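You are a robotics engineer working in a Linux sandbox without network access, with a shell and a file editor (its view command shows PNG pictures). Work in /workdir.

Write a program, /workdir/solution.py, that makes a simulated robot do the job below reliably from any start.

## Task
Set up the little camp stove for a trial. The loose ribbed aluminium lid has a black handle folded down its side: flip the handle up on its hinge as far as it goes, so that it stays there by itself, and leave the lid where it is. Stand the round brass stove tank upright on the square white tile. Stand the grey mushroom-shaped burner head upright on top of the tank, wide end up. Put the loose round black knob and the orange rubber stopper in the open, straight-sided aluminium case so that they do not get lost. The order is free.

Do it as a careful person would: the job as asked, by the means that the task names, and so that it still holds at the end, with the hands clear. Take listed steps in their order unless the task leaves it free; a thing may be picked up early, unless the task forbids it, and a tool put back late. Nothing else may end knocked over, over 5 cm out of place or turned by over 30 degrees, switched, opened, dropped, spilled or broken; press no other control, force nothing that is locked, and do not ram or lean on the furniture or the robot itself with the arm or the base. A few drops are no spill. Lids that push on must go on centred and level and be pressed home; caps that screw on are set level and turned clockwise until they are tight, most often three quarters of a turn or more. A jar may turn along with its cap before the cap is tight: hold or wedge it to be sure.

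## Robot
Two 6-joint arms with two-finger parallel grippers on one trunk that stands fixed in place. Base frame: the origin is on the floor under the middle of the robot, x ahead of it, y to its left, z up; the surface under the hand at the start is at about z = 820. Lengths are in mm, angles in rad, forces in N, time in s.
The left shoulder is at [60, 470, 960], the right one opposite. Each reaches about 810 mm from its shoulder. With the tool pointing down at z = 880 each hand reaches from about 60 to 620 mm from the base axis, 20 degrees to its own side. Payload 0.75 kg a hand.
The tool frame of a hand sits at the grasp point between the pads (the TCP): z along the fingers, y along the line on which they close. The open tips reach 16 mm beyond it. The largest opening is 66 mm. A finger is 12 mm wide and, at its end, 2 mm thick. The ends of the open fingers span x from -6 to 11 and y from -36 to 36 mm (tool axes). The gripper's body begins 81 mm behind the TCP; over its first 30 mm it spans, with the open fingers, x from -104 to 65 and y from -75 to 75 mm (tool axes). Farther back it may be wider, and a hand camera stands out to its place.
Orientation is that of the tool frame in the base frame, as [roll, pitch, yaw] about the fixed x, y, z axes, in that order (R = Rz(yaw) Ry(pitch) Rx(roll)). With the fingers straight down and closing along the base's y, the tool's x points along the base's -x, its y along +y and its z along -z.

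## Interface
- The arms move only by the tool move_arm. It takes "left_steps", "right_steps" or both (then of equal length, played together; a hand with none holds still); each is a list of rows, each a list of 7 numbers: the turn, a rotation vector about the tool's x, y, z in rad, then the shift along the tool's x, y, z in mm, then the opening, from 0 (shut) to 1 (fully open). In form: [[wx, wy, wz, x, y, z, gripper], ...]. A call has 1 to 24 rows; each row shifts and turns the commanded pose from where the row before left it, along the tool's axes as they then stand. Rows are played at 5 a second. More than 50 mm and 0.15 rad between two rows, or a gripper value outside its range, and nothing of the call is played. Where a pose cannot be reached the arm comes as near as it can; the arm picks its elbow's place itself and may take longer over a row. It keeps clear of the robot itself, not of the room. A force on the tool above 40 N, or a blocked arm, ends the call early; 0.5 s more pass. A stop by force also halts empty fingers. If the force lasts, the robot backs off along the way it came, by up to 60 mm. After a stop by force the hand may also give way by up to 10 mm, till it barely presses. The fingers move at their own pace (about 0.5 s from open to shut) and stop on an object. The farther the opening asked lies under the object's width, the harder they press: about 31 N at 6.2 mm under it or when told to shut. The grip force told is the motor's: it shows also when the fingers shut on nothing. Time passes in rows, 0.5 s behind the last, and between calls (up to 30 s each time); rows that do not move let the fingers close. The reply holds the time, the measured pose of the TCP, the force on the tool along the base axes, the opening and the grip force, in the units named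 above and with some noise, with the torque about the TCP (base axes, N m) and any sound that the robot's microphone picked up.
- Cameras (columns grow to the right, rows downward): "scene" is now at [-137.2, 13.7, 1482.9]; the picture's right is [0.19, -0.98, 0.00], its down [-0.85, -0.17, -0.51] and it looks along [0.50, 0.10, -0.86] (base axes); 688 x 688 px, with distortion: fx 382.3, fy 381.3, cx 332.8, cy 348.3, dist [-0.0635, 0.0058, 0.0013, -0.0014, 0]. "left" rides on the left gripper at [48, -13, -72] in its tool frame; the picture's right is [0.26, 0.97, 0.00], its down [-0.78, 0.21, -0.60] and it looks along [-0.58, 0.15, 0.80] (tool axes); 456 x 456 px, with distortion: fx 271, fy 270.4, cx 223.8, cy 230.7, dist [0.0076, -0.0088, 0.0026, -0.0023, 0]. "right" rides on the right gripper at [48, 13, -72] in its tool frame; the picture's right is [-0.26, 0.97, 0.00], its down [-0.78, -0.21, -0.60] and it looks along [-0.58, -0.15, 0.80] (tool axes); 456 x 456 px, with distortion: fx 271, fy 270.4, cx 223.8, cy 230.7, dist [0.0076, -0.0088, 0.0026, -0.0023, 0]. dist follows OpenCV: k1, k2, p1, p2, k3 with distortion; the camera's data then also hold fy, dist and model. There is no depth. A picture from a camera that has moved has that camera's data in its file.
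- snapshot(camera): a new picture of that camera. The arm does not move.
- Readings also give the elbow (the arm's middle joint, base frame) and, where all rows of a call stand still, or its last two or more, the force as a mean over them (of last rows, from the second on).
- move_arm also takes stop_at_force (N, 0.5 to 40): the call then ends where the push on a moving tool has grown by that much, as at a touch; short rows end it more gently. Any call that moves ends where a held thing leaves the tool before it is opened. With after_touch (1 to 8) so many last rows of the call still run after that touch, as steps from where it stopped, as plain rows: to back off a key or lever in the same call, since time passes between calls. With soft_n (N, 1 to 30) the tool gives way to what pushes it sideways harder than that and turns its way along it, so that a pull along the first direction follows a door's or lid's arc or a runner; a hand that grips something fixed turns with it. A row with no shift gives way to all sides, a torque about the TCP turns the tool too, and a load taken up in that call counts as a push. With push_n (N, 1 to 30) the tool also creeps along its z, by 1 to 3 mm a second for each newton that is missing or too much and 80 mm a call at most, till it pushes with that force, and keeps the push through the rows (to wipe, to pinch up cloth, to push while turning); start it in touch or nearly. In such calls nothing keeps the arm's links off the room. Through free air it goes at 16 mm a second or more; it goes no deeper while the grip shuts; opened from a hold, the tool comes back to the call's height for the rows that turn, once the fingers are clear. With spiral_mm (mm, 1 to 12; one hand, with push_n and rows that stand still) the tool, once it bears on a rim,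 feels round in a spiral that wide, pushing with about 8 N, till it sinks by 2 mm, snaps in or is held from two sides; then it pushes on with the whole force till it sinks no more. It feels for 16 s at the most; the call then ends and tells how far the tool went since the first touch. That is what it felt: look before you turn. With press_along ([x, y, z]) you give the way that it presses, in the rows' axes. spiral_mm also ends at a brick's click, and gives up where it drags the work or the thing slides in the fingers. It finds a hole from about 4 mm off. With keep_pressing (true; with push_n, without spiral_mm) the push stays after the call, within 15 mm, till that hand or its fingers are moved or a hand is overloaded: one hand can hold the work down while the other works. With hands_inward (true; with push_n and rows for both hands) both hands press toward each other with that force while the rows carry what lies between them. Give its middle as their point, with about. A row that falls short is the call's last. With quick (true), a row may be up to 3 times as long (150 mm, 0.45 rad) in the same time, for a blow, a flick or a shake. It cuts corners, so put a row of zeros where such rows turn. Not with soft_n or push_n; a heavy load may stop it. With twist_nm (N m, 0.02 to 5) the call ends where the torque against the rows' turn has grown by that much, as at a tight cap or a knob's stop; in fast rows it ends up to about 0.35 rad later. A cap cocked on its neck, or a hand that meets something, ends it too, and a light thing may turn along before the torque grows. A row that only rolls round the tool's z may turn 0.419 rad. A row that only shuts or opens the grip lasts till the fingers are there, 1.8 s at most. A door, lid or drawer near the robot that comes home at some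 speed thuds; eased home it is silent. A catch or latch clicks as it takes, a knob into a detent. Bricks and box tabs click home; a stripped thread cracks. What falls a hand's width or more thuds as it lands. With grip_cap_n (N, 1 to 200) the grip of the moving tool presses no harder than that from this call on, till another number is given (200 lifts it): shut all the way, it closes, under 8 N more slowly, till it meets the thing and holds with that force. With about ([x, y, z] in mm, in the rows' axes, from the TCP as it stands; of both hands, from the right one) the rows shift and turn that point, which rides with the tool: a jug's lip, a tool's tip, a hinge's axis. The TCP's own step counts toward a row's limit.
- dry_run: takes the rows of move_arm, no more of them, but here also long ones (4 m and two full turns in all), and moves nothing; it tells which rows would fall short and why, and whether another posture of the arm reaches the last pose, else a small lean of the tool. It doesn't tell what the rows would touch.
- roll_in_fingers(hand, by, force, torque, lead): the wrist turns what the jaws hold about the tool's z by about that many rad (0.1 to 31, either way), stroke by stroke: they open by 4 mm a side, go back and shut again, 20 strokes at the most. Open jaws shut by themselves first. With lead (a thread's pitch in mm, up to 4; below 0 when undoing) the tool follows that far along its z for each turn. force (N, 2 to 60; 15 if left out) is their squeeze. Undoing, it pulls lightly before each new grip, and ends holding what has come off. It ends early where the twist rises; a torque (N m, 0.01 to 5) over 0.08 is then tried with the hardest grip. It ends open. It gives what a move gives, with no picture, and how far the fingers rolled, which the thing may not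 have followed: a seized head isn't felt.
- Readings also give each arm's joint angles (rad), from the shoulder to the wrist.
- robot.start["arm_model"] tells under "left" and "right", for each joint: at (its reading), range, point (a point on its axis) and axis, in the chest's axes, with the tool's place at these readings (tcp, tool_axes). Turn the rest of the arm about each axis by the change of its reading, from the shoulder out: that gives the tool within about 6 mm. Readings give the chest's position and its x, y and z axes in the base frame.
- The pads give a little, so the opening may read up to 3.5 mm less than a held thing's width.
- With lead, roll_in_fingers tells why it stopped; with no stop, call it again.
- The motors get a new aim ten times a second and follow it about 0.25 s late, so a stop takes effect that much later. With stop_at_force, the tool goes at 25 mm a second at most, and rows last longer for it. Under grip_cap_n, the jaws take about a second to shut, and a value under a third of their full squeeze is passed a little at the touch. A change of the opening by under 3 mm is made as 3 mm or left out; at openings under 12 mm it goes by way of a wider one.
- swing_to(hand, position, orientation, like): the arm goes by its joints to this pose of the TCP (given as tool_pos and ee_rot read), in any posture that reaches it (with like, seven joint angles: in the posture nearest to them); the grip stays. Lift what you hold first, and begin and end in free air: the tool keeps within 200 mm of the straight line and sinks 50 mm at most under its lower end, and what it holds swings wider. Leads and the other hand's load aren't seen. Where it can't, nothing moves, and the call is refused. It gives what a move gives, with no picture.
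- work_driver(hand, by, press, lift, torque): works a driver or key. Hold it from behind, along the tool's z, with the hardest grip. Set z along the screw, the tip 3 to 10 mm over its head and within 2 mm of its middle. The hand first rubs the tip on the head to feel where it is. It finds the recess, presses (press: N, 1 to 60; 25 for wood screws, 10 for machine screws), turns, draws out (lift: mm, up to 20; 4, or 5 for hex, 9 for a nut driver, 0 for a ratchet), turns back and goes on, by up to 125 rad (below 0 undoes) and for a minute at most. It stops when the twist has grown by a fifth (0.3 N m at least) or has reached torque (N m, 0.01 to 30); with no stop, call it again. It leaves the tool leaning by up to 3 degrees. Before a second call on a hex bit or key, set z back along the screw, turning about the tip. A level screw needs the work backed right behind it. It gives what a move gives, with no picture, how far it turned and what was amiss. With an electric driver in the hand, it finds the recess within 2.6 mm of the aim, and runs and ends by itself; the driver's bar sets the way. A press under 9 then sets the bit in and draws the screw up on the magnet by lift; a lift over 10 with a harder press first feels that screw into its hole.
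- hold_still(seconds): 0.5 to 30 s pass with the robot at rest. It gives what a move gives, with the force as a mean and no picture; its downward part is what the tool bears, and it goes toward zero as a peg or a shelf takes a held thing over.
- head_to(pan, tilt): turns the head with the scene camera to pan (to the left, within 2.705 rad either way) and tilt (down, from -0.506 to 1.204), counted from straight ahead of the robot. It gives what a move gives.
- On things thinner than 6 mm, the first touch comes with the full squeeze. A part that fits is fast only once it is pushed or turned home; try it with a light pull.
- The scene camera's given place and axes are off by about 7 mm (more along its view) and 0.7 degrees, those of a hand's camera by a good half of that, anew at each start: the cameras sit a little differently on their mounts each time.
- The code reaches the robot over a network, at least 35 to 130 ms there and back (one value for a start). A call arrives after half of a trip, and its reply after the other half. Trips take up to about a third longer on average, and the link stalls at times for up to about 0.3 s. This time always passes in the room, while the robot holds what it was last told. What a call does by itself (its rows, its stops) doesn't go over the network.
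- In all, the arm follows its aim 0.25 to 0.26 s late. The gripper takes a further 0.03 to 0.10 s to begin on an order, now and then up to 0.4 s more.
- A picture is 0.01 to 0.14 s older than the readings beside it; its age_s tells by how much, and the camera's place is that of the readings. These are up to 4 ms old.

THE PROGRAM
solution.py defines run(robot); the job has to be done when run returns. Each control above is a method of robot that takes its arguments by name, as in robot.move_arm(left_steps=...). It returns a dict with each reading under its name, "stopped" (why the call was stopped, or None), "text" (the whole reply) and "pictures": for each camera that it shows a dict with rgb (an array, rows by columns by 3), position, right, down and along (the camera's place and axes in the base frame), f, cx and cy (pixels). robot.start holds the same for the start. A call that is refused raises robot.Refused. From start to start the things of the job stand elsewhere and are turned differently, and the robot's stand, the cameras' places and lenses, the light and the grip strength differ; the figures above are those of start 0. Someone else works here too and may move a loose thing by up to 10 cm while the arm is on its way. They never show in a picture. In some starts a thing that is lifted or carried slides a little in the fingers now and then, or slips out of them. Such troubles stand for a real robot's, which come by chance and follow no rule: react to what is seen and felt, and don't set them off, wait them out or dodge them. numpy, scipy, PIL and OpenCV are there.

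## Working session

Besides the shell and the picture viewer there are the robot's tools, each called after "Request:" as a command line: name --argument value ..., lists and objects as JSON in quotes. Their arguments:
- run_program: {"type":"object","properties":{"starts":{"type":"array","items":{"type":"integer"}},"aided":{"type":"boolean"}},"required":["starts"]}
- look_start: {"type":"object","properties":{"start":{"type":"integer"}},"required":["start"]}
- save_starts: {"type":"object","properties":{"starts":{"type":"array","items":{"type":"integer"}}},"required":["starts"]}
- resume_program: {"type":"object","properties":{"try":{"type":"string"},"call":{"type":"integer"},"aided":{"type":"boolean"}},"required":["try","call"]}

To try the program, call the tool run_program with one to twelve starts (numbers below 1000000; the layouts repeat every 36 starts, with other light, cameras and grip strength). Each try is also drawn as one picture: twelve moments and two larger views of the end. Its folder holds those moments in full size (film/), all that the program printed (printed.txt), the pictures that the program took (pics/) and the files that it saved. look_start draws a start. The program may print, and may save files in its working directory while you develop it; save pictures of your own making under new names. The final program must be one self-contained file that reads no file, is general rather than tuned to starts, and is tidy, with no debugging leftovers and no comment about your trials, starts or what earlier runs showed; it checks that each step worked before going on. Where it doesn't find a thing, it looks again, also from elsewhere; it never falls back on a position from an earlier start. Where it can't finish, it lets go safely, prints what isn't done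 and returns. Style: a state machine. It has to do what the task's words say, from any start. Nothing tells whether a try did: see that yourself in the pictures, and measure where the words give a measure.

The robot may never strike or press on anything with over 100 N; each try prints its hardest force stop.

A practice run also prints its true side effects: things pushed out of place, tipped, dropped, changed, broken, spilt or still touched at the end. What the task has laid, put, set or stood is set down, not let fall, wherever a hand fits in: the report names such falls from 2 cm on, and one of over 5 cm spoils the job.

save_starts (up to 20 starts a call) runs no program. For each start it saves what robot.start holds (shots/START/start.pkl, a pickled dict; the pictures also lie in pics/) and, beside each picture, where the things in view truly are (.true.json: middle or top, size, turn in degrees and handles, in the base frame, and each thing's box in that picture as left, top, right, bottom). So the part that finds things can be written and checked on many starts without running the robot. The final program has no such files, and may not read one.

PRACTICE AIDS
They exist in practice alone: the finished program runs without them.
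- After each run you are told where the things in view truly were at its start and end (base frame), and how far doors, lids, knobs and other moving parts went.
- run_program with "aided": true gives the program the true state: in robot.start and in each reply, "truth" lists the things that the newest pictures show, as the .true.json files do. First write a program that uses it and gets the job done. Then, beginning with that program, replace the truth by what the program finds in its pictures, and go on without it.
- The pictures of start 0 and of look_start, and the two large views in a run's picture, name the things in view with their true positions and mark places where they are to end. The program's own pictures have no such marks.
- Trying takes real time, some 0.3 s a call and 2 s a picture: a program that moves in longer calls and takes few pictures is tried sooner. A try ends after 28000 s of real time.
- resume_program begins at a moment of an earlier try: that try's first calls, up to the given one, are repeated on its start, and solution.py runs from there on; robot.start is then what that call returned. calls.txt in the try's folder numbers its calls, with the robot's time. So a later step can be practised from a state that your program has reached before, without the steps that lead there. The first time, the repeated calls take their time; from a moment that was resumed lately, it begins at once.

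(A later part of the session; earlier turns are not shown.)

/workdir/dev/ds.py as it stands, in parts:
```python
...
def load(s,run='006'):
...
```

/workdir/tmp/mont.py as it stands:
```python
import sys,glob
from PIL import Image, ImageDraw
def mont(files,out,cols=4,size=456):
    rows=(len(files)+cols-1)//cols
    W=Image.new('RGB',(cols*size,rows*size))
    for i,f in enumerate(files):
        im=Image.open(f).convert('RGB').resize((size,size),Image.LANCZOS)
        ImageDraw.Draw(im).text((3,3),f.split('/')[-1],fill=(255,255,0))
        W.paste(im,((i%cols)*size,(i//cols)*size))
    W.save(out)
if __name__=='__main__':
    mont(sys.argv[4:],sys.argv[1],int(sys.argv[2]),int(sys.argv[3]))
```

Request:
run_program --starts '[10,33]' --aided true

```text
start 10: the program ran to its end; ended at 98 s after 60 calls; force stops 0; side effects: none; picture: runs/010_start10/film.png
truly, at the start (base frame, mm): stove case handle middle [338.0, -161.0, 860.0], turned to -0.0 degrees (shut 0.0, open 90.0); stove knob middle [249.0, -173.0, 829.0], turned 16.0 degrees; ribbed stove case middle [442.0, 57.0, 857.0], turned 89.0 degrees; rubber stopper middle [317.0, 82.0, 833.0], turned 47.0 degrees; small brass stove tank middle [281.0, -12.0, 853.0], turned 33.0 degrees; glue drip tile middle [303.0, 311.0, 823.0], turned 155.0 degrees; stove burner head middle [317.0, 189.0, 845.0], turned -180.0 degrees; ribbed stove case cover middle [390.0, -150.0, 849.0], turned -90.0 degrees; pump plunger middle [530.0, -50.0, 830.0], slid to 0.0 (shut 0.0, open 90.0); wire brush middle [450.0, -370.0, 840.0], turned -82.0 degrees; brass hand pump middle [530.0, 20.0, 830.0], turned 90.0 degrees; lighter trigger middle [574.0, -59.0, 829.0], slid to -0.0 (shut 0.0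, open 9.0); filler cap middle [563.0, 347.0, 968.0], turned -90.0 degrees; long gas lighter middle [586.0, -83.0, 829.0], turned -90.0 degrees; fuel valve wheel middle [654.0, 274.0, 989.0], turned to 0.0 degrees (shut 0.0, open 180.0); looped generator tube middle [630.0, 346.0, 1069.0], turned -90.0 degrees
truly, at the end (base frame, mm): stove case handle middle [301.0, -150.0, 829.0], turned to 89.7 degrees (shut 0.0, open 90.0); stove knob middle [249.0, -173.0, 829.0], turned 16.0 degrees; ribbed stove case middle [442.0, 57.0, 857.0], turned 89.0 degrees; rubber stopper middle [317.0, 82.0, 833.0], turned 47.0 degrees; small brass stove tank middle [281.0, -12.0, 853.0], turned 33.0 degrees; glue drip tile middle [303.0, 311.0, 823.0], turned 155.0 degrees; stove burner head middle [317.0, 189.0, 845.0], turned -180.0 degrees; wire brush middle [450.0, -370.0, 840.0], turned -82.0 degrees; filler cap middle [563.0, 347.0, 968.0], turned -90.0 degrees; ribbed stove case cover middle [392.0, -131.0, 849.0], turned -91.0 degrees; looped generator tube middle [630.0, 346.0, 1069.0], turned -90.0 degrees; generator jam nut middle [642.0, 344.0, 1023.0], turned to 0.0 degrees (shut 0.0, open 1440.0); lantern mantle middle [651.0, 374.0, 1089.0], turned -90.0 degrees; lantern mantle middle [651.0, 331.0, 1088.0], turned -90.0 degrees; pressure lantern middle [640.0, 350.0, 1052.0], turned -90.0 degrees
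truly, parts that move: stove case handle turns from 0 (shut) to 90 (open) degrees: -0 at the start, -0 to 90 on the way, 89.7 at the end; pump plunger slides from 0 (shut) to 90 (open) mm: 0 at the start, 0 to 0 on the way, 0 at the end; lighter trigger slides from 0 (shut) to 9 (open) mm: -0 at the start, -0 to -0 on the way, -0 at the end; fuel valve wheel turns from 0 (shut) to 180 (open) degrees: 0 at the start, 0 to 0 on the way, 0 at the end; generator jam nut turns from 0 (shut) to 1440 (open) degrees: 0 at the start, 0 to 0 on the way, 0 at the end
6  848.3] score 0.45 gap 25.9 F [1.2, 3.7, 5.3]
back true now 53.5 axis [0.24, -0.97, 0.0] piv [337.0, -148.0, 824.0] lid [393.0, -134.0, 849.0] -89.0 0 | est open 45.1 yaw -167.9 [ 390.8 -143.9  848.3] score 0.41 gap 25.9 F [5.4, 11.1, -7.1]
high true now 53.5 axis [0.24, -0.97, 0.0] piv [337.0, -148.0, 824.0] lid [393.0, -134.0, 849.0] -89.0 0 | est open 38.7 yaw -167.3 [ 392.2 -134.5  848.3] score 0.53 gap 39.9 F [-12.9, -12.1, -4.4]
mid true now 53.5 axis [0.24, -0.97, 0.0] piv [337.0, -148.0, 824.0] lid [393.0, -134.0, 849.0] -89.0 0 | est open 40.6 yaw -167.8 [ 392.5 -134.6  848.3] score 0.40 gap 39.9 F [-1.0, -3.5, -8.6]
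low true now 53.5 axis [0.24, -0.97, 0.0] piv [337.0, -148.0, 824.0] lid [393.0, -134.0, 849.0] -89.0 0 | est open 43.5 yaw -167.8 [ 392.7 -134.6  848.3] score 0.32 gap 25.9 F [3.0, 2.3, 5.4]
miss 1.64730582182781 [1.2 0.5 1. ]
shut true now 53.9 axis [0.22, -0.98, 0.0] piv [337.0, -147.0, 824.0] lid [393.0, -134.0, 849.0] -90.0 0 | est open 43.5 yaw -167.8 [ 392.7 -134.6  848.3] score 0.32 gap 2.4 F [-8.5, -8.6, 0.8]
swung true now 80.0 axis [0.23, -0.97, 0.01] piv [338.0, -145.0, 826.0] lid [394.0, -131.0, 850.0] -89.0 1 | est open 68.2 yaw -167.8 [ 392.7 -134.6  848.3] score 0.32 gap 2.4 F [9.7, 14.6, 0.3]
   miss [-1.2  0.6  0.6]
swung true now 90.0 axis [0.19, -0.98, 0.01] piv [336.0, -142.0, 824.0] lid [390.0, -131.0, 853.0] -91.0 4 | est open 92.9 yaw -167.8 [ 392.7 -134.6  848.3] score 0.32 gap 2.4 F [1.9, 0.9, 9.0]
   miss [-1.9 -1.5 -5.5]
open true now 89.7 axis [0.2, -0.98, 0.0] piv [335.0, -143.0, 824.0] lid [392.0, -131.0, 849.0] -91.0 0 | est open 92.9 yaw -167.8 [ 392.7 -134.6  848.3] score 0.32 gap 25.5 F [0.6, 1.9, 5.8]
back true now 89.7 axis [0.2, -0.98, 0.0] piv [335.0, -143.0, 824.0] lid [392.0, -131.0, 849.0] -91.0 0 | est open 91.4 yaw -169.5 [ 397.  -136.6  848.3] score 0.41 gap 25.5 F [5.3, 11.7, -9.0]
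check true now 89.7 axis [0.2, -0.98, 0.0] piv [335.0, -143.0, 824.0] lid [392.0, -131.0, 849.0] -91.0 0 | est open 91.7 yaw -169.2 [ 396.2 -133.5  848.3] score 0.42 gap 65.5 F [-11.2, -12.3, -1.5]
check true now 89.7 axis [0.2, -0.98, 0.0] piv [335.0, -143.0, 824.0] lid [392.0, -131.0, 849.0] -91.0 0 | est open 91.7 yaw -169.2 [ 394.6 -128.5  848.3] score 0.29 gap 65.5 F [1.6, 2.3, 7.6]
scene true now 89.7 axis [0.2, -0.98, 0.0] piv [335.0, -143.0, 824.0] lid [392.0, -131.0, 849.0] -91.0 0 | est open 89.5 yaw -168.3 [ 394.6 -128.2  848.3] score 0.48 gap 65.5 F [2.4, 2.1, -8.8]
calls 60 t 98.2 real 153 cpu 25

start 33: the program ran to its end; ended at 96 s after 60 calls; force stops 0; side effects: none; picture: runs/010_start33/film.png
truly, at the start (base frame, mm): stove case handle middle [388.0, -162.0, 860.0], turned to -0.0 degrees (shut 0.0, open 90.0); stove knob middle [296.0, -151.0, 829.0], turned 134.0 degrees; ribbed stove case middle [424.0, 125.0, 857.0], turned 160.0 degrees; rubber stopper middle [284.0, 116.0, 833.0], turned 106.0 degrees; small brass stove tank middle [328.0, -39.0, 853.0], turned 131.0 degrees; glue drip tile middle [469.0, 369.0, 823.0], turned -59.0 degrees; stove burner head middle [335.0, 296.0, 845.0], turned 40.0 degrees; ribbed stove case cover middle [440.0, -150.0, 849.0], turned -90.0 degrees; pump plunger middle [580.0, -50.0, 830.0], slid to 0.0 (shut 0.0, open 90.0); brass hand pump middle [580.0, 20.0, 830.0], turned 90.0 degrees; lighter trigger middle [624.0, -59.0, 829.0], slid to -0.0 (shut 0.0, open 9.0); filler cap middle [613.0, 347.0, 968.0], turned -90.0 degrees; long gas lighter middle [636.0, -83.0, 829.0], turned -90.0 degrees
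truly, at the end (base frame, mm): stove case handle middle [357.0, -165.0, 829.0], turned to 89.6 degrees (shut 0.0, open 90.0); stove knob middle [296.0, -151.0, 829.0], turned 134.0 degrees; ribbed stove case middle [424.0, 125.0, 857.0], turned 160.0 degrees; rubber stopper middle [284.0, 116.0, 833.0], turned 106.0 degrees; small brass stove tank middle [328.0, -39.0, 853.0], turned 131.0 degrees; glue drip tile middle [469.0, 369.0, 823.0], turned -59.0 degrees; stove burner head middle [335.0, 296.0, 845.0], turned 40.0 degrees; wire brush middle [500.0, -370.0, 840.0], turned -82.0 degrees; filler cap middle [613.0, 347.0, 968.0], turned -90.0 degrees; ribbed stove case cover middle [448.0, -148.0, 849.0], turned -92.0 degrees
truly, parts that move: stove case handle turns from 0 (shut) to 90 (open) degrees: -0 at the start, -0 to 90 on the way, 89.6 at the end; pump plunger slides from 0 (shut) to 90 (open) mm: 0 at the start, 0 to 0 on the way, 0 at the end; lighter trigger slides from 0 (shut) to 9 (open) mm: -0 at the start, -0 to -0 on the way, -0 at the end
 score 0.59 gap 25.9 F [2.6, 2.4, 5.4]
back true now 50.9 axis [0.21, -0.98, 0.0] piv [391.0, -161.0, 824.0] lid [447.0, -149.0, 849.0] -91.0 0 | est open 54.0 yaw -168.2 [ 446.4 -145.4  848.3] score 0.48 gap 25.9 F [6.9, 10.6, -8.1]
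high true now 50.9 axis [0.21, -0.98, 0.0] piv [391.0, -161.0, 824.0] lid [447.0, -149.0, 849.0] -91.0 0 | est open 39.9 yaw -169.1 [ 449.2 -146.   848.3] score 0.46 gap 40.0 F [-13.8, -12.3, -3.7]
mid true now 50.9 axis [0.21, -0.98, 0.0] piv [391.0, -161.0, 824.0] lid [447.0, -149.0, 849.0] -91.0 0 | est open 39.7 yaw -169.0 [ 449.3 -145.9  848.3] score 0.38 gap 40.0 F [9.9, 7.6, -2.9]
low true now 50.9 axis [0.21, -0.98, 0.0] piv [391.0, -161.0, 824.0] lid [447.0, -149.0, 849.0] -91.0 0 | est open 41.7 yaw -168.9 [ 449.1 -146.   848.3] score 0.33 gap 25.9 F [3.8, 3.5, 6.5]
miss 0.7560721108751587 [ 0.2 -0.1 -0.7]
shut true now 52.1 axis [0.19, -0.98, 0.0] piv [391.0, -160.0, 824.0] lid [447.0, -149.0, 849.0] -91.0 0 | est open 41.7 yaw -168.9 [ 449.1 -146.   848.3] score 0.33 gap 2.6 F [5.3, 3.5, 8.2]
swung true now 79.8 axis [0.21, -0.98, 0.01] piv [394.0, -161.0, 826.0] lid [450.0, -148.0, 850.0] -90.0 1 | est open 67.3 yaw -168.9 [ 449.1 -146.   848.3] score 0.33 gap 2.6 F [10.7, 13.5, -4.2]
   miss [-1.   1.8 -0. ]
swung true now 90.0 axis [0.18, -0.98, 0.01] piv [393.0, -158.0, 824.0] lid [448.0, -148.0, 853.0] -92.0 4 | est open 92.9 yaw -168.9 [ 449.1 -146.   848.3] score 0.33 gap 2.6 F [1.6, -0.9, 8.5]
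   miss [-1.8 -2.2 -6.6]
open true now 89.6 axis [0.19, -0.98, 0.0] piv [392.0, -159.0, 824.0] lid [448.0, -148.0, 849.0] -92.0 0 | est open 92.9 yaw -168.9 [ 449.1 -146.   848.3] score 0.33 gap 25.6 F [0.4, 1.7, 4.5]
back true now 89.6 axis [0.19, -0.98, 0.0] piv [392.0, -159.0, 824.0] lid [448.0, -148.0, 849.0] -92.0 0 | est open 91.1 yaw -169.6 [ 450.3 -145.2  848.3] score 0.41 gap 25.6 F [5.3, 11.9, -8.7]
check true now 89.6 axis [0.19, -0.98, 0.0] piv [392.0, -159.0, 824.0] lid [448.0, -148.0, 849.0] -92.0 0 | est open 81.8 yaw -170.0 [ 450.8 -144.7  848.3] score 0.41 gap 65.6 F [-11.9, -11.3, -2.4]
check true now 89.6 axis [0.19, -0.98, 0.0] piv [392.0, -159.0, 824.0] lid [448.0, -148.0, 849.0] -92.0 0 | est open 79.8 yaw -168.2 [ 450.7 -144.3  848.3] score 0.32 gap 65.6 F [1.5, 2.5, 5.8]
scene true now 89.6 axis [0.19, -0.98, 0.0] piv [392.0, -159.0, 824.0] lid [448.0, -148.0, 849.0] -92.0 0 | est open 90.2 yaw -169.3 [ 450.5 -144.1  848.3] score 0.47 gap 65.6 F [5.9, 3.4, -2.2]
calls 60 t 95.8 real 139 cpu 23
```

```bash
cd /workdir && head -9 runs/010_start10/printed.txt | cut -c1-230; head -9 runs/010_start33/printed.txt | cut -c1-230; ls runs/010_start10/pics/*.png | xargs -n1 basename | tr '\n' ' '; grep look runs/010_start10/log.txt; python3 tmp/mont.py tmp/a.png 4 456 $(ls runs/010_start10/pics/0*_right.png | tail -n +2 | head -16)
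```

```text
scene true now -0.0 axis [0.22, -0.98, 0.0] piv [334.0, -162.0, 824.0] lid [390.0, -150.0, 849.0] -90.0 0 | est open 0.0 yaw -168.5 [ 386.5 -152.5  848.3] score 0.63 gap 66.1 F [11.1, 4.2, 5.5]
high true now -0.0 axis [0.22, -0.98, 0.0] piv [334.0, -162.0, 824.0] lid [390.0, -150.0, 849.0] -90.0 0 | est open 0.0 yaw -167.9 [ 389.6 -150.2  848.3] score 0.52 gap 39.9 F [1.3, -1.3, -9.6]
mid true now -0.0 axis [0.22, -0.98, 0.0] piv [334.0, -162.0, 824.0] lid [390.0, -150.0, 849.0] -90.0 0 | est open 0.0 yaw -167.6 [ 390.3 -149.7  848.3] score 0.48 gap 39.9 F [-1.1, -1.0, 4.0]
low true now -0.0 axis [0.22, -0.98, 0.0] piv [334.0, -162.0, 824.0] lid [390.0, -150.0, 849.0] -90.0 0 | est open 0.0 yaw -167.6 [ 390.4 -149.6  848.3] score 0.45 gap 25.9 F [13.8, 12.5, -1.9]
miss 2.082226171947789 [ 0.3 -1.5 -1.4]
shut true now 0.3 axis [0.23, -0.97, 0.0] piv [334.0, -159.0, 824.0] lid [390.0, -146.0, 849.0] -89.0 0 | est open 0.0 yaw -167.6 [ 390.4 -149.6  848.3] score 0.45 gap 2.8 F [-4.3, -3.4, 7.7]
swung true now 22.9 axis [0.25, -0.97, 0.0] piv [333.0, -158.0, 824.0] lid [389.0, -143.0, 849.0] -88.0 0 | est open 24.4 yaw -167.6 [ 390.4 -149.6  848.3] score 0.45 gap 2.8 F [8.5, 11.9, -1.7]
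   miss [-0.9  1.7  2.9]
swung true now 51.0 axis [0.24, -0.97, 0.01] piv [332.0, -150.0, 831.0] lid [389.0, -136.0, 852.0] -89.0 3 | est open 48.7 yaw -167.6 [ 390.4 -149.6  848.3] score 0.45 gap 2.8 F [3.2, 0.9, 4.8]
scene true now -0.0 axis [0.22, -0.98, 0.0] piv [384.0, -163.0, 824.0] lid [440.0, -150.0, 849.0] -90.0 0 | est open 0.0 yaw -168.3 [ 440.8 -146.5  848.3] score 0.62 gap 65.9 F [11.6, 4.3, 5.0]
high true now -0.0 axis [0.22, -0.98, 0.0] piv [384.0, -163.0, 824.0] lid [440.0, -150.0, 849.0] -90.0 0 | est open 0.1 yaw -168.2 [ 441.7 -146.7  848.3] score 0.55 gap 40.0 F [0.8, -0.9, -9.2]
mid true now -0.0 axis [0.22, -0.98, 0.0] piv [384.0, -163.0, 824.0] lid [440.0, -150.0, 849.0] -90.0 0 | est open 0.4 yaw -168.2 [ 441.7 -146.7  848.3] score 0.58 gap 40.0 F [11.5, 10.8, -3.3]
low true now -0.0 axis [0.22, -0.98, 0.0] piv [384.0, -163.0, 824.0] lid [440.0, -150.0, 849.0] -90.0 0 | est open 0.7 yaw -168.2 [ 441.9 -146.6  848.3] score 0.59 gap 25.9 F [3.9, 2.7, -8.4]
miss 0.4697493531828295 [ 0.4 -0.2  0.1]
shut true now 0.2 axis [0.2, -0.98, 0.0] piv [385.0, -162.0, 824.0] lid [441.0, -150.0, 849.0] -91.0 0 | est open 0.7 yaw -168.2 [ 441.9 -146.6  848.3] score 0.59 gap 2.9 F [3.3, 2.6, 10.5]
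swung true now 22.5 axis [0.2, -0.98, 0.0] piv [385.0, -162.0, 824.0] lid [442.0, -150.0, 849.0] -91.0 0 | est open 24.7 yaw -168.2 [ 441.9 -146.6  848.3] score 0.59 gap 2.9 F [9.2, 12.2, -1.5]
   miss [-1.  -0.1  0.6]
swung true now 49.2 axis [0.21, -0.98, 0.0] piv [388.0, -162.0, 829.0] lid [445.0, -150.0, 851.0] -91.0 2 | est open 48.7 yaw -168.2 [ 441.9 -146.6  848.3] score 0.59 gap 2.9 F [1.9, 1.6, 6.8]
000_left.png 000_right.png 000_scene.png 006_scene.png 007_scene.png 011_right.png 015_right.png 019_right.png 023_right.png 025_right.png 028_right.png 030_right.png 032_right.png 035_right.png 038_right.png 043_right.png 046_right.png 050_right.png 052_right.png 055_right.png 057_right.png 059_right.png 062_right.png 066_right.png 071_right.png 075_scene.png   #0 look scene:  ; he97
  #0 look left: ti100 ta99 li100 ca83 st98 he87
  #0 look right: ta100 li88 kn90
  #4 look scene: ti100 ta100 li100 ca81 st100 kn86 he93
  #5 look scene: ti100 ta100 li98 ca79 st100 kn93 he97
  #8 look right: li85
  #11 look right: li76
  #15 look right: li75
  #28 look right: li52 ca45
  #30 look right: li30 kn87 ; li28
  #34 look right: li91 kn86
  #37 look right: li82 kn78
  #50 look right: li71 kn22 ; kn49
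  #53 look right: li85 kn40 ; kn45 MISSING knob
  #57 look right: ti100 ta91 li81 ca75 st100 kn56 he92
  #60 look scene: ti100 ta100 li97 ca86 st100 kn83 he97
```

View /workdir/tmp/a.png

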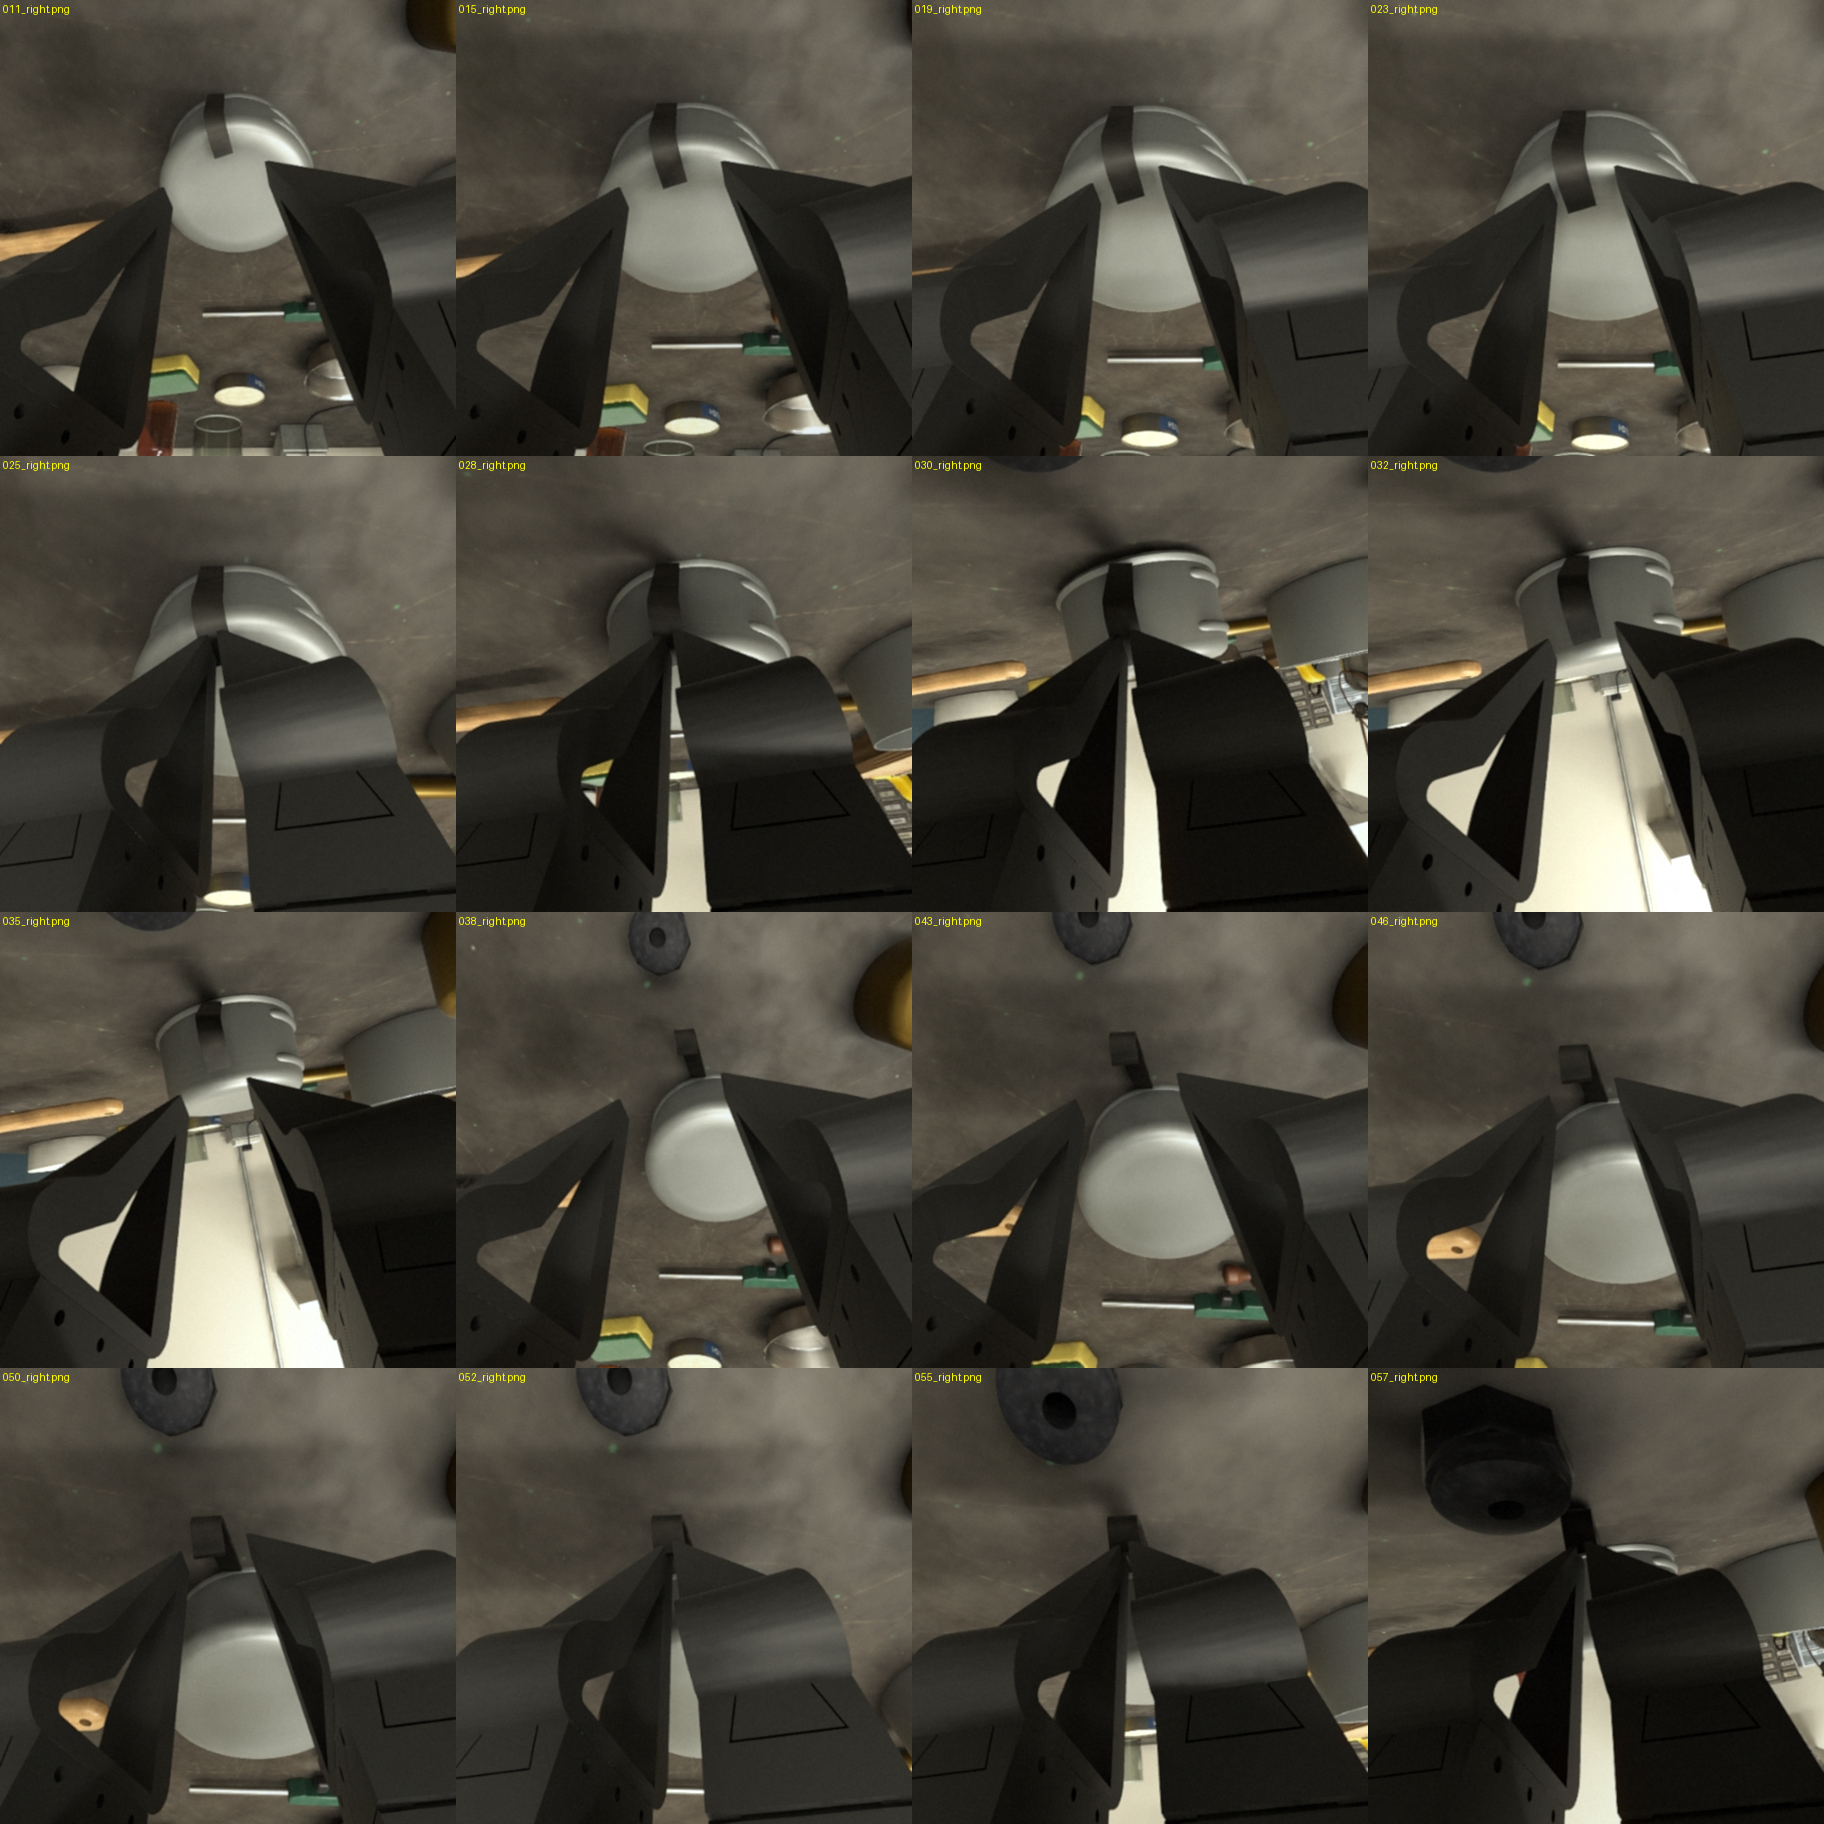

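```bash
cd /workdir && grep '^    #' runs/010_start10/log.txt | cut -c1-130 | tail -28; echo; grep '^    #' runs/010_start33/log.txt | cut -c1-130 | tail -26; python3 - <<'E'
import pickle
st,log=pickle.load(open('/workdir/runs/010_start10/log.pkl','rb'))
for i,(n,k,r) in enumerate(log):
    if n=='move_arm' and 16<i<48: print(i+1,len(k['right_steps']),r['right_joint angles'],r['right_tool_pos'])
print(st['arm_model']['right']['range'])
E
```

```text
    #9 r at [ 351.2 -156.8  921. ] miss [ 1.3 -1.5 -4.4] ang 0.6 gap 39.9 F [1.4, 3.3, 6.8]
    #10 r at [ 352.6 -158.6  915.9] miss [-0.1  0.4  0.7] ang 0.2 gap 39.9 F [-1.1, -1.0, 4.0]
    #12 r at [ 353.1 -159.1  899.6] miss [0.1 1.3 0. ] ang 0.3 gap 25.9 F [1.8, 1.9, 6.6]
    #13 r at [ 353.6 -159.4  898.4] miss [-0.4  1.5  1.2] ang 0.3 gap 25.9 F [-2.0, -0.2, 4.8]
    #14 r at [ 354.4 -158.4  898. ] miss [-1.2  0.6  1.6] ang 0.3 gap 25.9 F [13.8, 12.5, -1.9]
    #16 r at [ 352.4 -157.2  892.9] miss [ 0.9 -0.5 -1.3] ang 0.3 gap 25.9 F [3.3, 1.5, 10.3]
    #17 r at [ 353.  -156.2  893. ] miss [ 0.3 -1.5 -1.4] ang 0.7 gap 25.5 F [1.4, 1.6, 10.9]
    #21 r at [ 324.9 -164.1  892. ] miss [-0.9  1.7  2.9] ang 0.4 gap 2.8 F [8.5, 11.9, -1.7]
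    #23 r at [ 297.2 -166.6  886.2] miss [-0.9 -1.8 -1.8] ang 0.7 gap 2.8 F [3.2, 0.9, 4.8]
    #27 r at [ 274.6 -172.3  903.8] miss [0.3 0.1 1.4] ang 0.4 gap 25.9 F [5.4, 11.1, -7.1]
    #29 r at [ 316.6 -159.9  951.9] miss [2.5 0.6 2.8] ang 0.5 gap 39.9 F [-12.9, -12.1, -4.4]
    #31 r at [ 323.3 -150.   913.9] miss [-1.5 -0.3 -1.3] ang 0.2 gap 39.9 F [1.2, 0.9, 6.0]
    #32 r at [ 321.8 -150.7  911. ] miss [0.  0.3 1.7] ang 0.3 gap 39.9 F [11.2, 11.9, 1.8]
    #33 r at [ 321.  -151.5  912. ] miss [0.9 1.1 0.7] ang 0.4 gap 39.9 F [-1.0, -3.5, -8.6]
    #35 r at [ 319.2 -149.3  896.7] miss [-0.5 -1.1 -1.7] ang 0.2 gap 25.9 F [2.1, 2.5, 6.7]
    #36 r at [ 318.1 -151.   894.6] miss [0.6 0.6 0.4] ang 0.2 gap 25.9 F [3.0, 2.3, 5.4]
    #38 r at [ 315.4 -151.7  886.9] miss [ 0.2  0.4 -1.1] ang 0.4 gap 25.9 F [2.9, 2.7, 5.5]
    #39 r at [ 314.4 -151.8  884.8] miss [1.2 0.5 1. ] ang 0.3 gap 25.9 F [-10.8, -10.5, -1.2]
    #43 r at [ 292.9 -157.1  869.2] miss [-1.2  0.6  0.6] ang 0.3 gap 2.4 F [9.7, 14.6, 0.3]
    #45 r at [ 279.  -158.1  851.9] miss [-1.9 -1.5 -5.5] ang 1.0 gap 2.4 F [1.9, 0.9, 9.0]
    #49 r at [ 258.3 -163.5  868.9] miss [-0.6  0.3  2.9] ang 0.4 gap 25.5 F [5.3, 11.7, -9.0]
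    #51 r at [ 259.7 -164.2  880.5] miss [0.9 2.6 0.8] ang 0.5 gap 65.5 F [2.0, -1.1, -11.7]
    #52 r at [ 309.6 -151.2  908.7] miss [ 1.5 -1.4 -0.5] ang 0.4 gap 65.5 F [-11.2, -12.3, -1.5]
    #54 r at [ 310.9 -154.4  923.9] miss [0.2 1.7 3.5] ang 0.8 gap 65.5 F [-1.2, 0.6, -9.7]
    #55 r at [ 311.6 -151.   930.9] miss [-1.2  1.2 -3.5] ang 0.5 gap 65.5 F [3.6, 3.9, -5.0]
    #56 r at [ 310.7 -149.7  910.2] miss [-0.3 -0.1 -2.1] ang 0.3 gap 65.5 F [1.6, 2.3, 7.6]
    #58 r at [ 307.5 -147.2  917. ] miss [1.5 1.5 3.2] ang 0.5 gap 65.5 F [0.3, -1.0, -9.7]
    #59 r at [ 239.8 -430.3 1058.8] miss [0.2 0.3 1.2] ang 0.9 gap 65.5 F [2.4, 2.1, -8.8]

    #11 r at [ 404.  -154.2  914.8] miss [ 0.4 -0.3  1.9] ang 0.2 gap 40.0 F [-7.2, -6.6, 0.4]
    #12 r at [ 404.3 -155.1  915.2] miss [0.1 0.6 1.5] ang 0.3 gap 40.0 F [11.5, 10.8, -3.3]
    #14 r at [ 406.  -153.4  903.5] miss [-1.8 -1.1 -3.8] ang 0.1 gap 25.9 F [2.4, 1.9, 6.4]
    #15 r at [ 403.6 -155.1  897.5] miss [0.6 0.5 2.2] ang 0.2 gap 25.9 F [8.5, 8.6, 0.9]
    #16 r at [ 403.8 -155.3  897.7] miss [0.4 0.8 2. ] ang 0.1 gap 25.9 F [3.9, 2.7, -8.4]
    #18 r at [ 404.  -153.7  895.4] miss [-0.  -0.8 -3.6] ang 0.4 gap 25.9 F [2.5, 3.2, 6.0]
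    #19 r at [ 403.6 -154.3  891.7] miss [ 0.4 -0.2  0.1] ang 0.1 gap 26.2 F [-0.4, 0.8, 5.9]
    #23 r at [ 376.7 -160.6  892.9] miss [-1.  -0.1  0.6] ang 0.5 gap 2.9 F [9.2, 12.2, -1.5]
    #25 r at [ 349.8 -167.   886. ] miss [-0.9  0.7 -2.6] ang 0.4 gap 2.9 F [1.9, 1.6, 6.8]
    #29 r at [ 327.7 -171.7  903.4] miss [ 0.5 -0.1  2.7] ang 0.6 gap 25.9 F [6.9, 10.6, -8.1]
    #31 r at [ 364.7 -162.5  949.3] miss [2.7 0.6 0.7] ang 0.3 gap 40.0 F [-13.8, -12.3, -3.7]
    #33 r at [ 378.2 -158.4  913.5] miss [-0.8 -1.5 -1.2] ang 0.3 gap 40.0 F [0.4, 0.9, 5.0]
    #34 r at [ 377.9 -160.6  910.6] miss [-0.5  0.8  1.6] ang 0.3 gap 40.0 F [14.7, 15.1, -0.9]
    #35 r at [ 377.8 -160.6  910.7] miss [-0.4  0.8  1.5] ang 0.3 gap 40.0 F [9.9, 7.6, -2.9]
    #37 r at [ 376.4 -159.8  897.8] miss [-0.4 -0.3 -2.4] ang 0.3 gap 25.9 F [2.0, 2.3, 6.4]
    #38 r at [ 376.  -160.1  894.7] miss [-0.   0.   0.8] ang 0.3 gap 25.9 F [3.8, 3.5, 6.5]
    #40 r at [ 373.1 -160.7  887.4] miss [ 0.2 -0.1 -0.7] ang 0.2 gap 25.9 F [3.1, 1.7, 7.1]
    #44 r at [ 349.2 -167.   870.8] miss [-1.   1.8 -0. ] ang 0.6 gap 2.6 F [10.7, 13.5, -4.2]
    #46 r at [ 334.6 -166.1  853.2] miss [-1.8 -2.2 -6.6] ang 0.8 gap 2.6 F [1.6, -0.9, 8.5]
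    #50 r at [ 312.9 -171.3  869.7] miss [-0.7  0.5  1.2] ang 0.1 gap 25.6 F [5.3, 11.9, -8.7]
    #52 r at [ 311.8 -171.6  880. ] miss [1.3 1.1 1.2] ang 0.3 gap 65.6 F [1.3, -2.0, -11.4]
    #53 r at [ 361.8 -159.   909. ] miss [ 2.5 -1.9 -0.6] ang 0.6 gap 65.6 F [-11.9, -11.3, -2.4]
    #55 r at [ 362.2 -159.7  924.2] miss [0.2 0.4 2.6] ang 0.6 gap 65.6 F [-1.2, -0.9, -9.5]
    #56 r at [ 365.3 -159.4  916.1] miss [-0.2 -0.3 -2.8] ang 0.2 gap 65.6 F [1.5, 2.5, 5.8]
    #58 r at [ 363.6 -159.7  925.1] miss [1.1 0.3 2.2] ang 0.5 gap 65.6 F [0.8, 3.4, -7.4]
    #59 r at [ 238.7 -430.9 1061. ] miss [ 1.3  0.9 -1. ] ang 1.5 gap 65.6 F [5.9, 3.4, -2.2]
19 3 [0.798, 0.358, 0.0, 1.644, 0.033, 1.183, 0.552] [352.6, -161.8, 895.6]
21 9 [0.977, 0.143, 0.0, 2.04, -0.44, 0.756, 1.059] [329.3, -174.9, 891.3]
23 9 [1.225, 0.134, 0.0, 2.321, -1.386, 0.778, 2.143] [311.5, -178.8, 890.9]
25 3 [1.225, 0.134, 0.0, 2.327, -1.4, 0.778, 2.154] [311.7, -179.2, 890.7]
27 6 [1.297, 0.051, 0.0, 2.351, -1.286, 0.836, 2.07] [288.0, -184.4, 907.9]
29 16 [0.82, 0.269, 0.0, 1.58, 0.105, 1.435, 0.56] [315.8, -165.1, 954.3]
31 7 [0.824, 0.337, 0.0, 1.604, 0.105, 1.333, 0.553] [323.1, -156.2, 917.9]
32 2 [0.826, 0.337, 0.0, 1.614, 0.106, 1.325, 0.548] [321.6, -156.8, 915.0]
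33 2 [0.826, 0.337, 0.0, 1.613, 0.103, 1.333, 0.552] [320.7, -157.6, 916.0]
35 4 [0.829, 0.353, 0.0, 1.641, 0.11, 1.281, 0.56] [319.4, -155.5, 900.9]
36 2 [0.829, 0.353, 0.0, 1.649, 0.106, 1.276, 0.56] [318.3, -157.2, 898.8]
38 4 [0.834, 0.353, 0.0, 1.676, 0.106, 1.246, 0.572] [315.7, -158.1, 891.3]
39 2 [0.834, 0.358, 0.0, 1.676, 0.112, 1.248, 0.562] [314.7, -158.1, 889.3]
41 3 [0.834, 0.358, 0.0, 1.674, 0.112, 1.248, 0.562] [314.8, -157.8, 889.3]
43 9 [1.019, 0.182, 0.0, 2.046, -0.318, 0.784, 1.026] [297.4, -168.8, 869.2]
45 9 [1.244, 0.211, 0.0, 2.302, -1.297, 0.721, 2.129] [294.6, -172.8, 855.9]
47 3 [1.246, 0.215, 0.0, 2.304, -1.299, 0.721, 2.131] [293.7, -173.3, 854.3]
[[-3.05433, 3.05433], [-1.81514, 1.22173], [0.0, 0.0], [0.03491, 3.10669], [-3.05433, 3.05433], [-1.8326, 2.19911], [-3.05433, 3.05433]]
```

```bash
cd /workdir && python3 - <<'E'
from PIL import Image
import numpy as np
ims=[]
for s,fs in ((10,['066_right','071_right','075_scene']),(33,None)):
    import glob
    if fs is None: fs=[f.split('/')[-1][:-4] for f in sorted(glob.glob(f'runs/010_start{s}/pics/*.png'))[-3:]]
    for f in fs:
        im=Image.open(f'runs/010_start{s}/pics/{f}.png').convert('RGB')
        if 'scene' in f: im=im.crop((380,230,530,380))
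        a=np.array(im.resize((600,600),Image.BICUBIC)); ims.append((255*(a/255.)**.65).astype(np.uint8))
Image.fromarray(np.vstack([np.hstack(ims[:3]),np.hstack(ims[3:])])).save('tmp/a.png')
E
```

```text
(no output)
```

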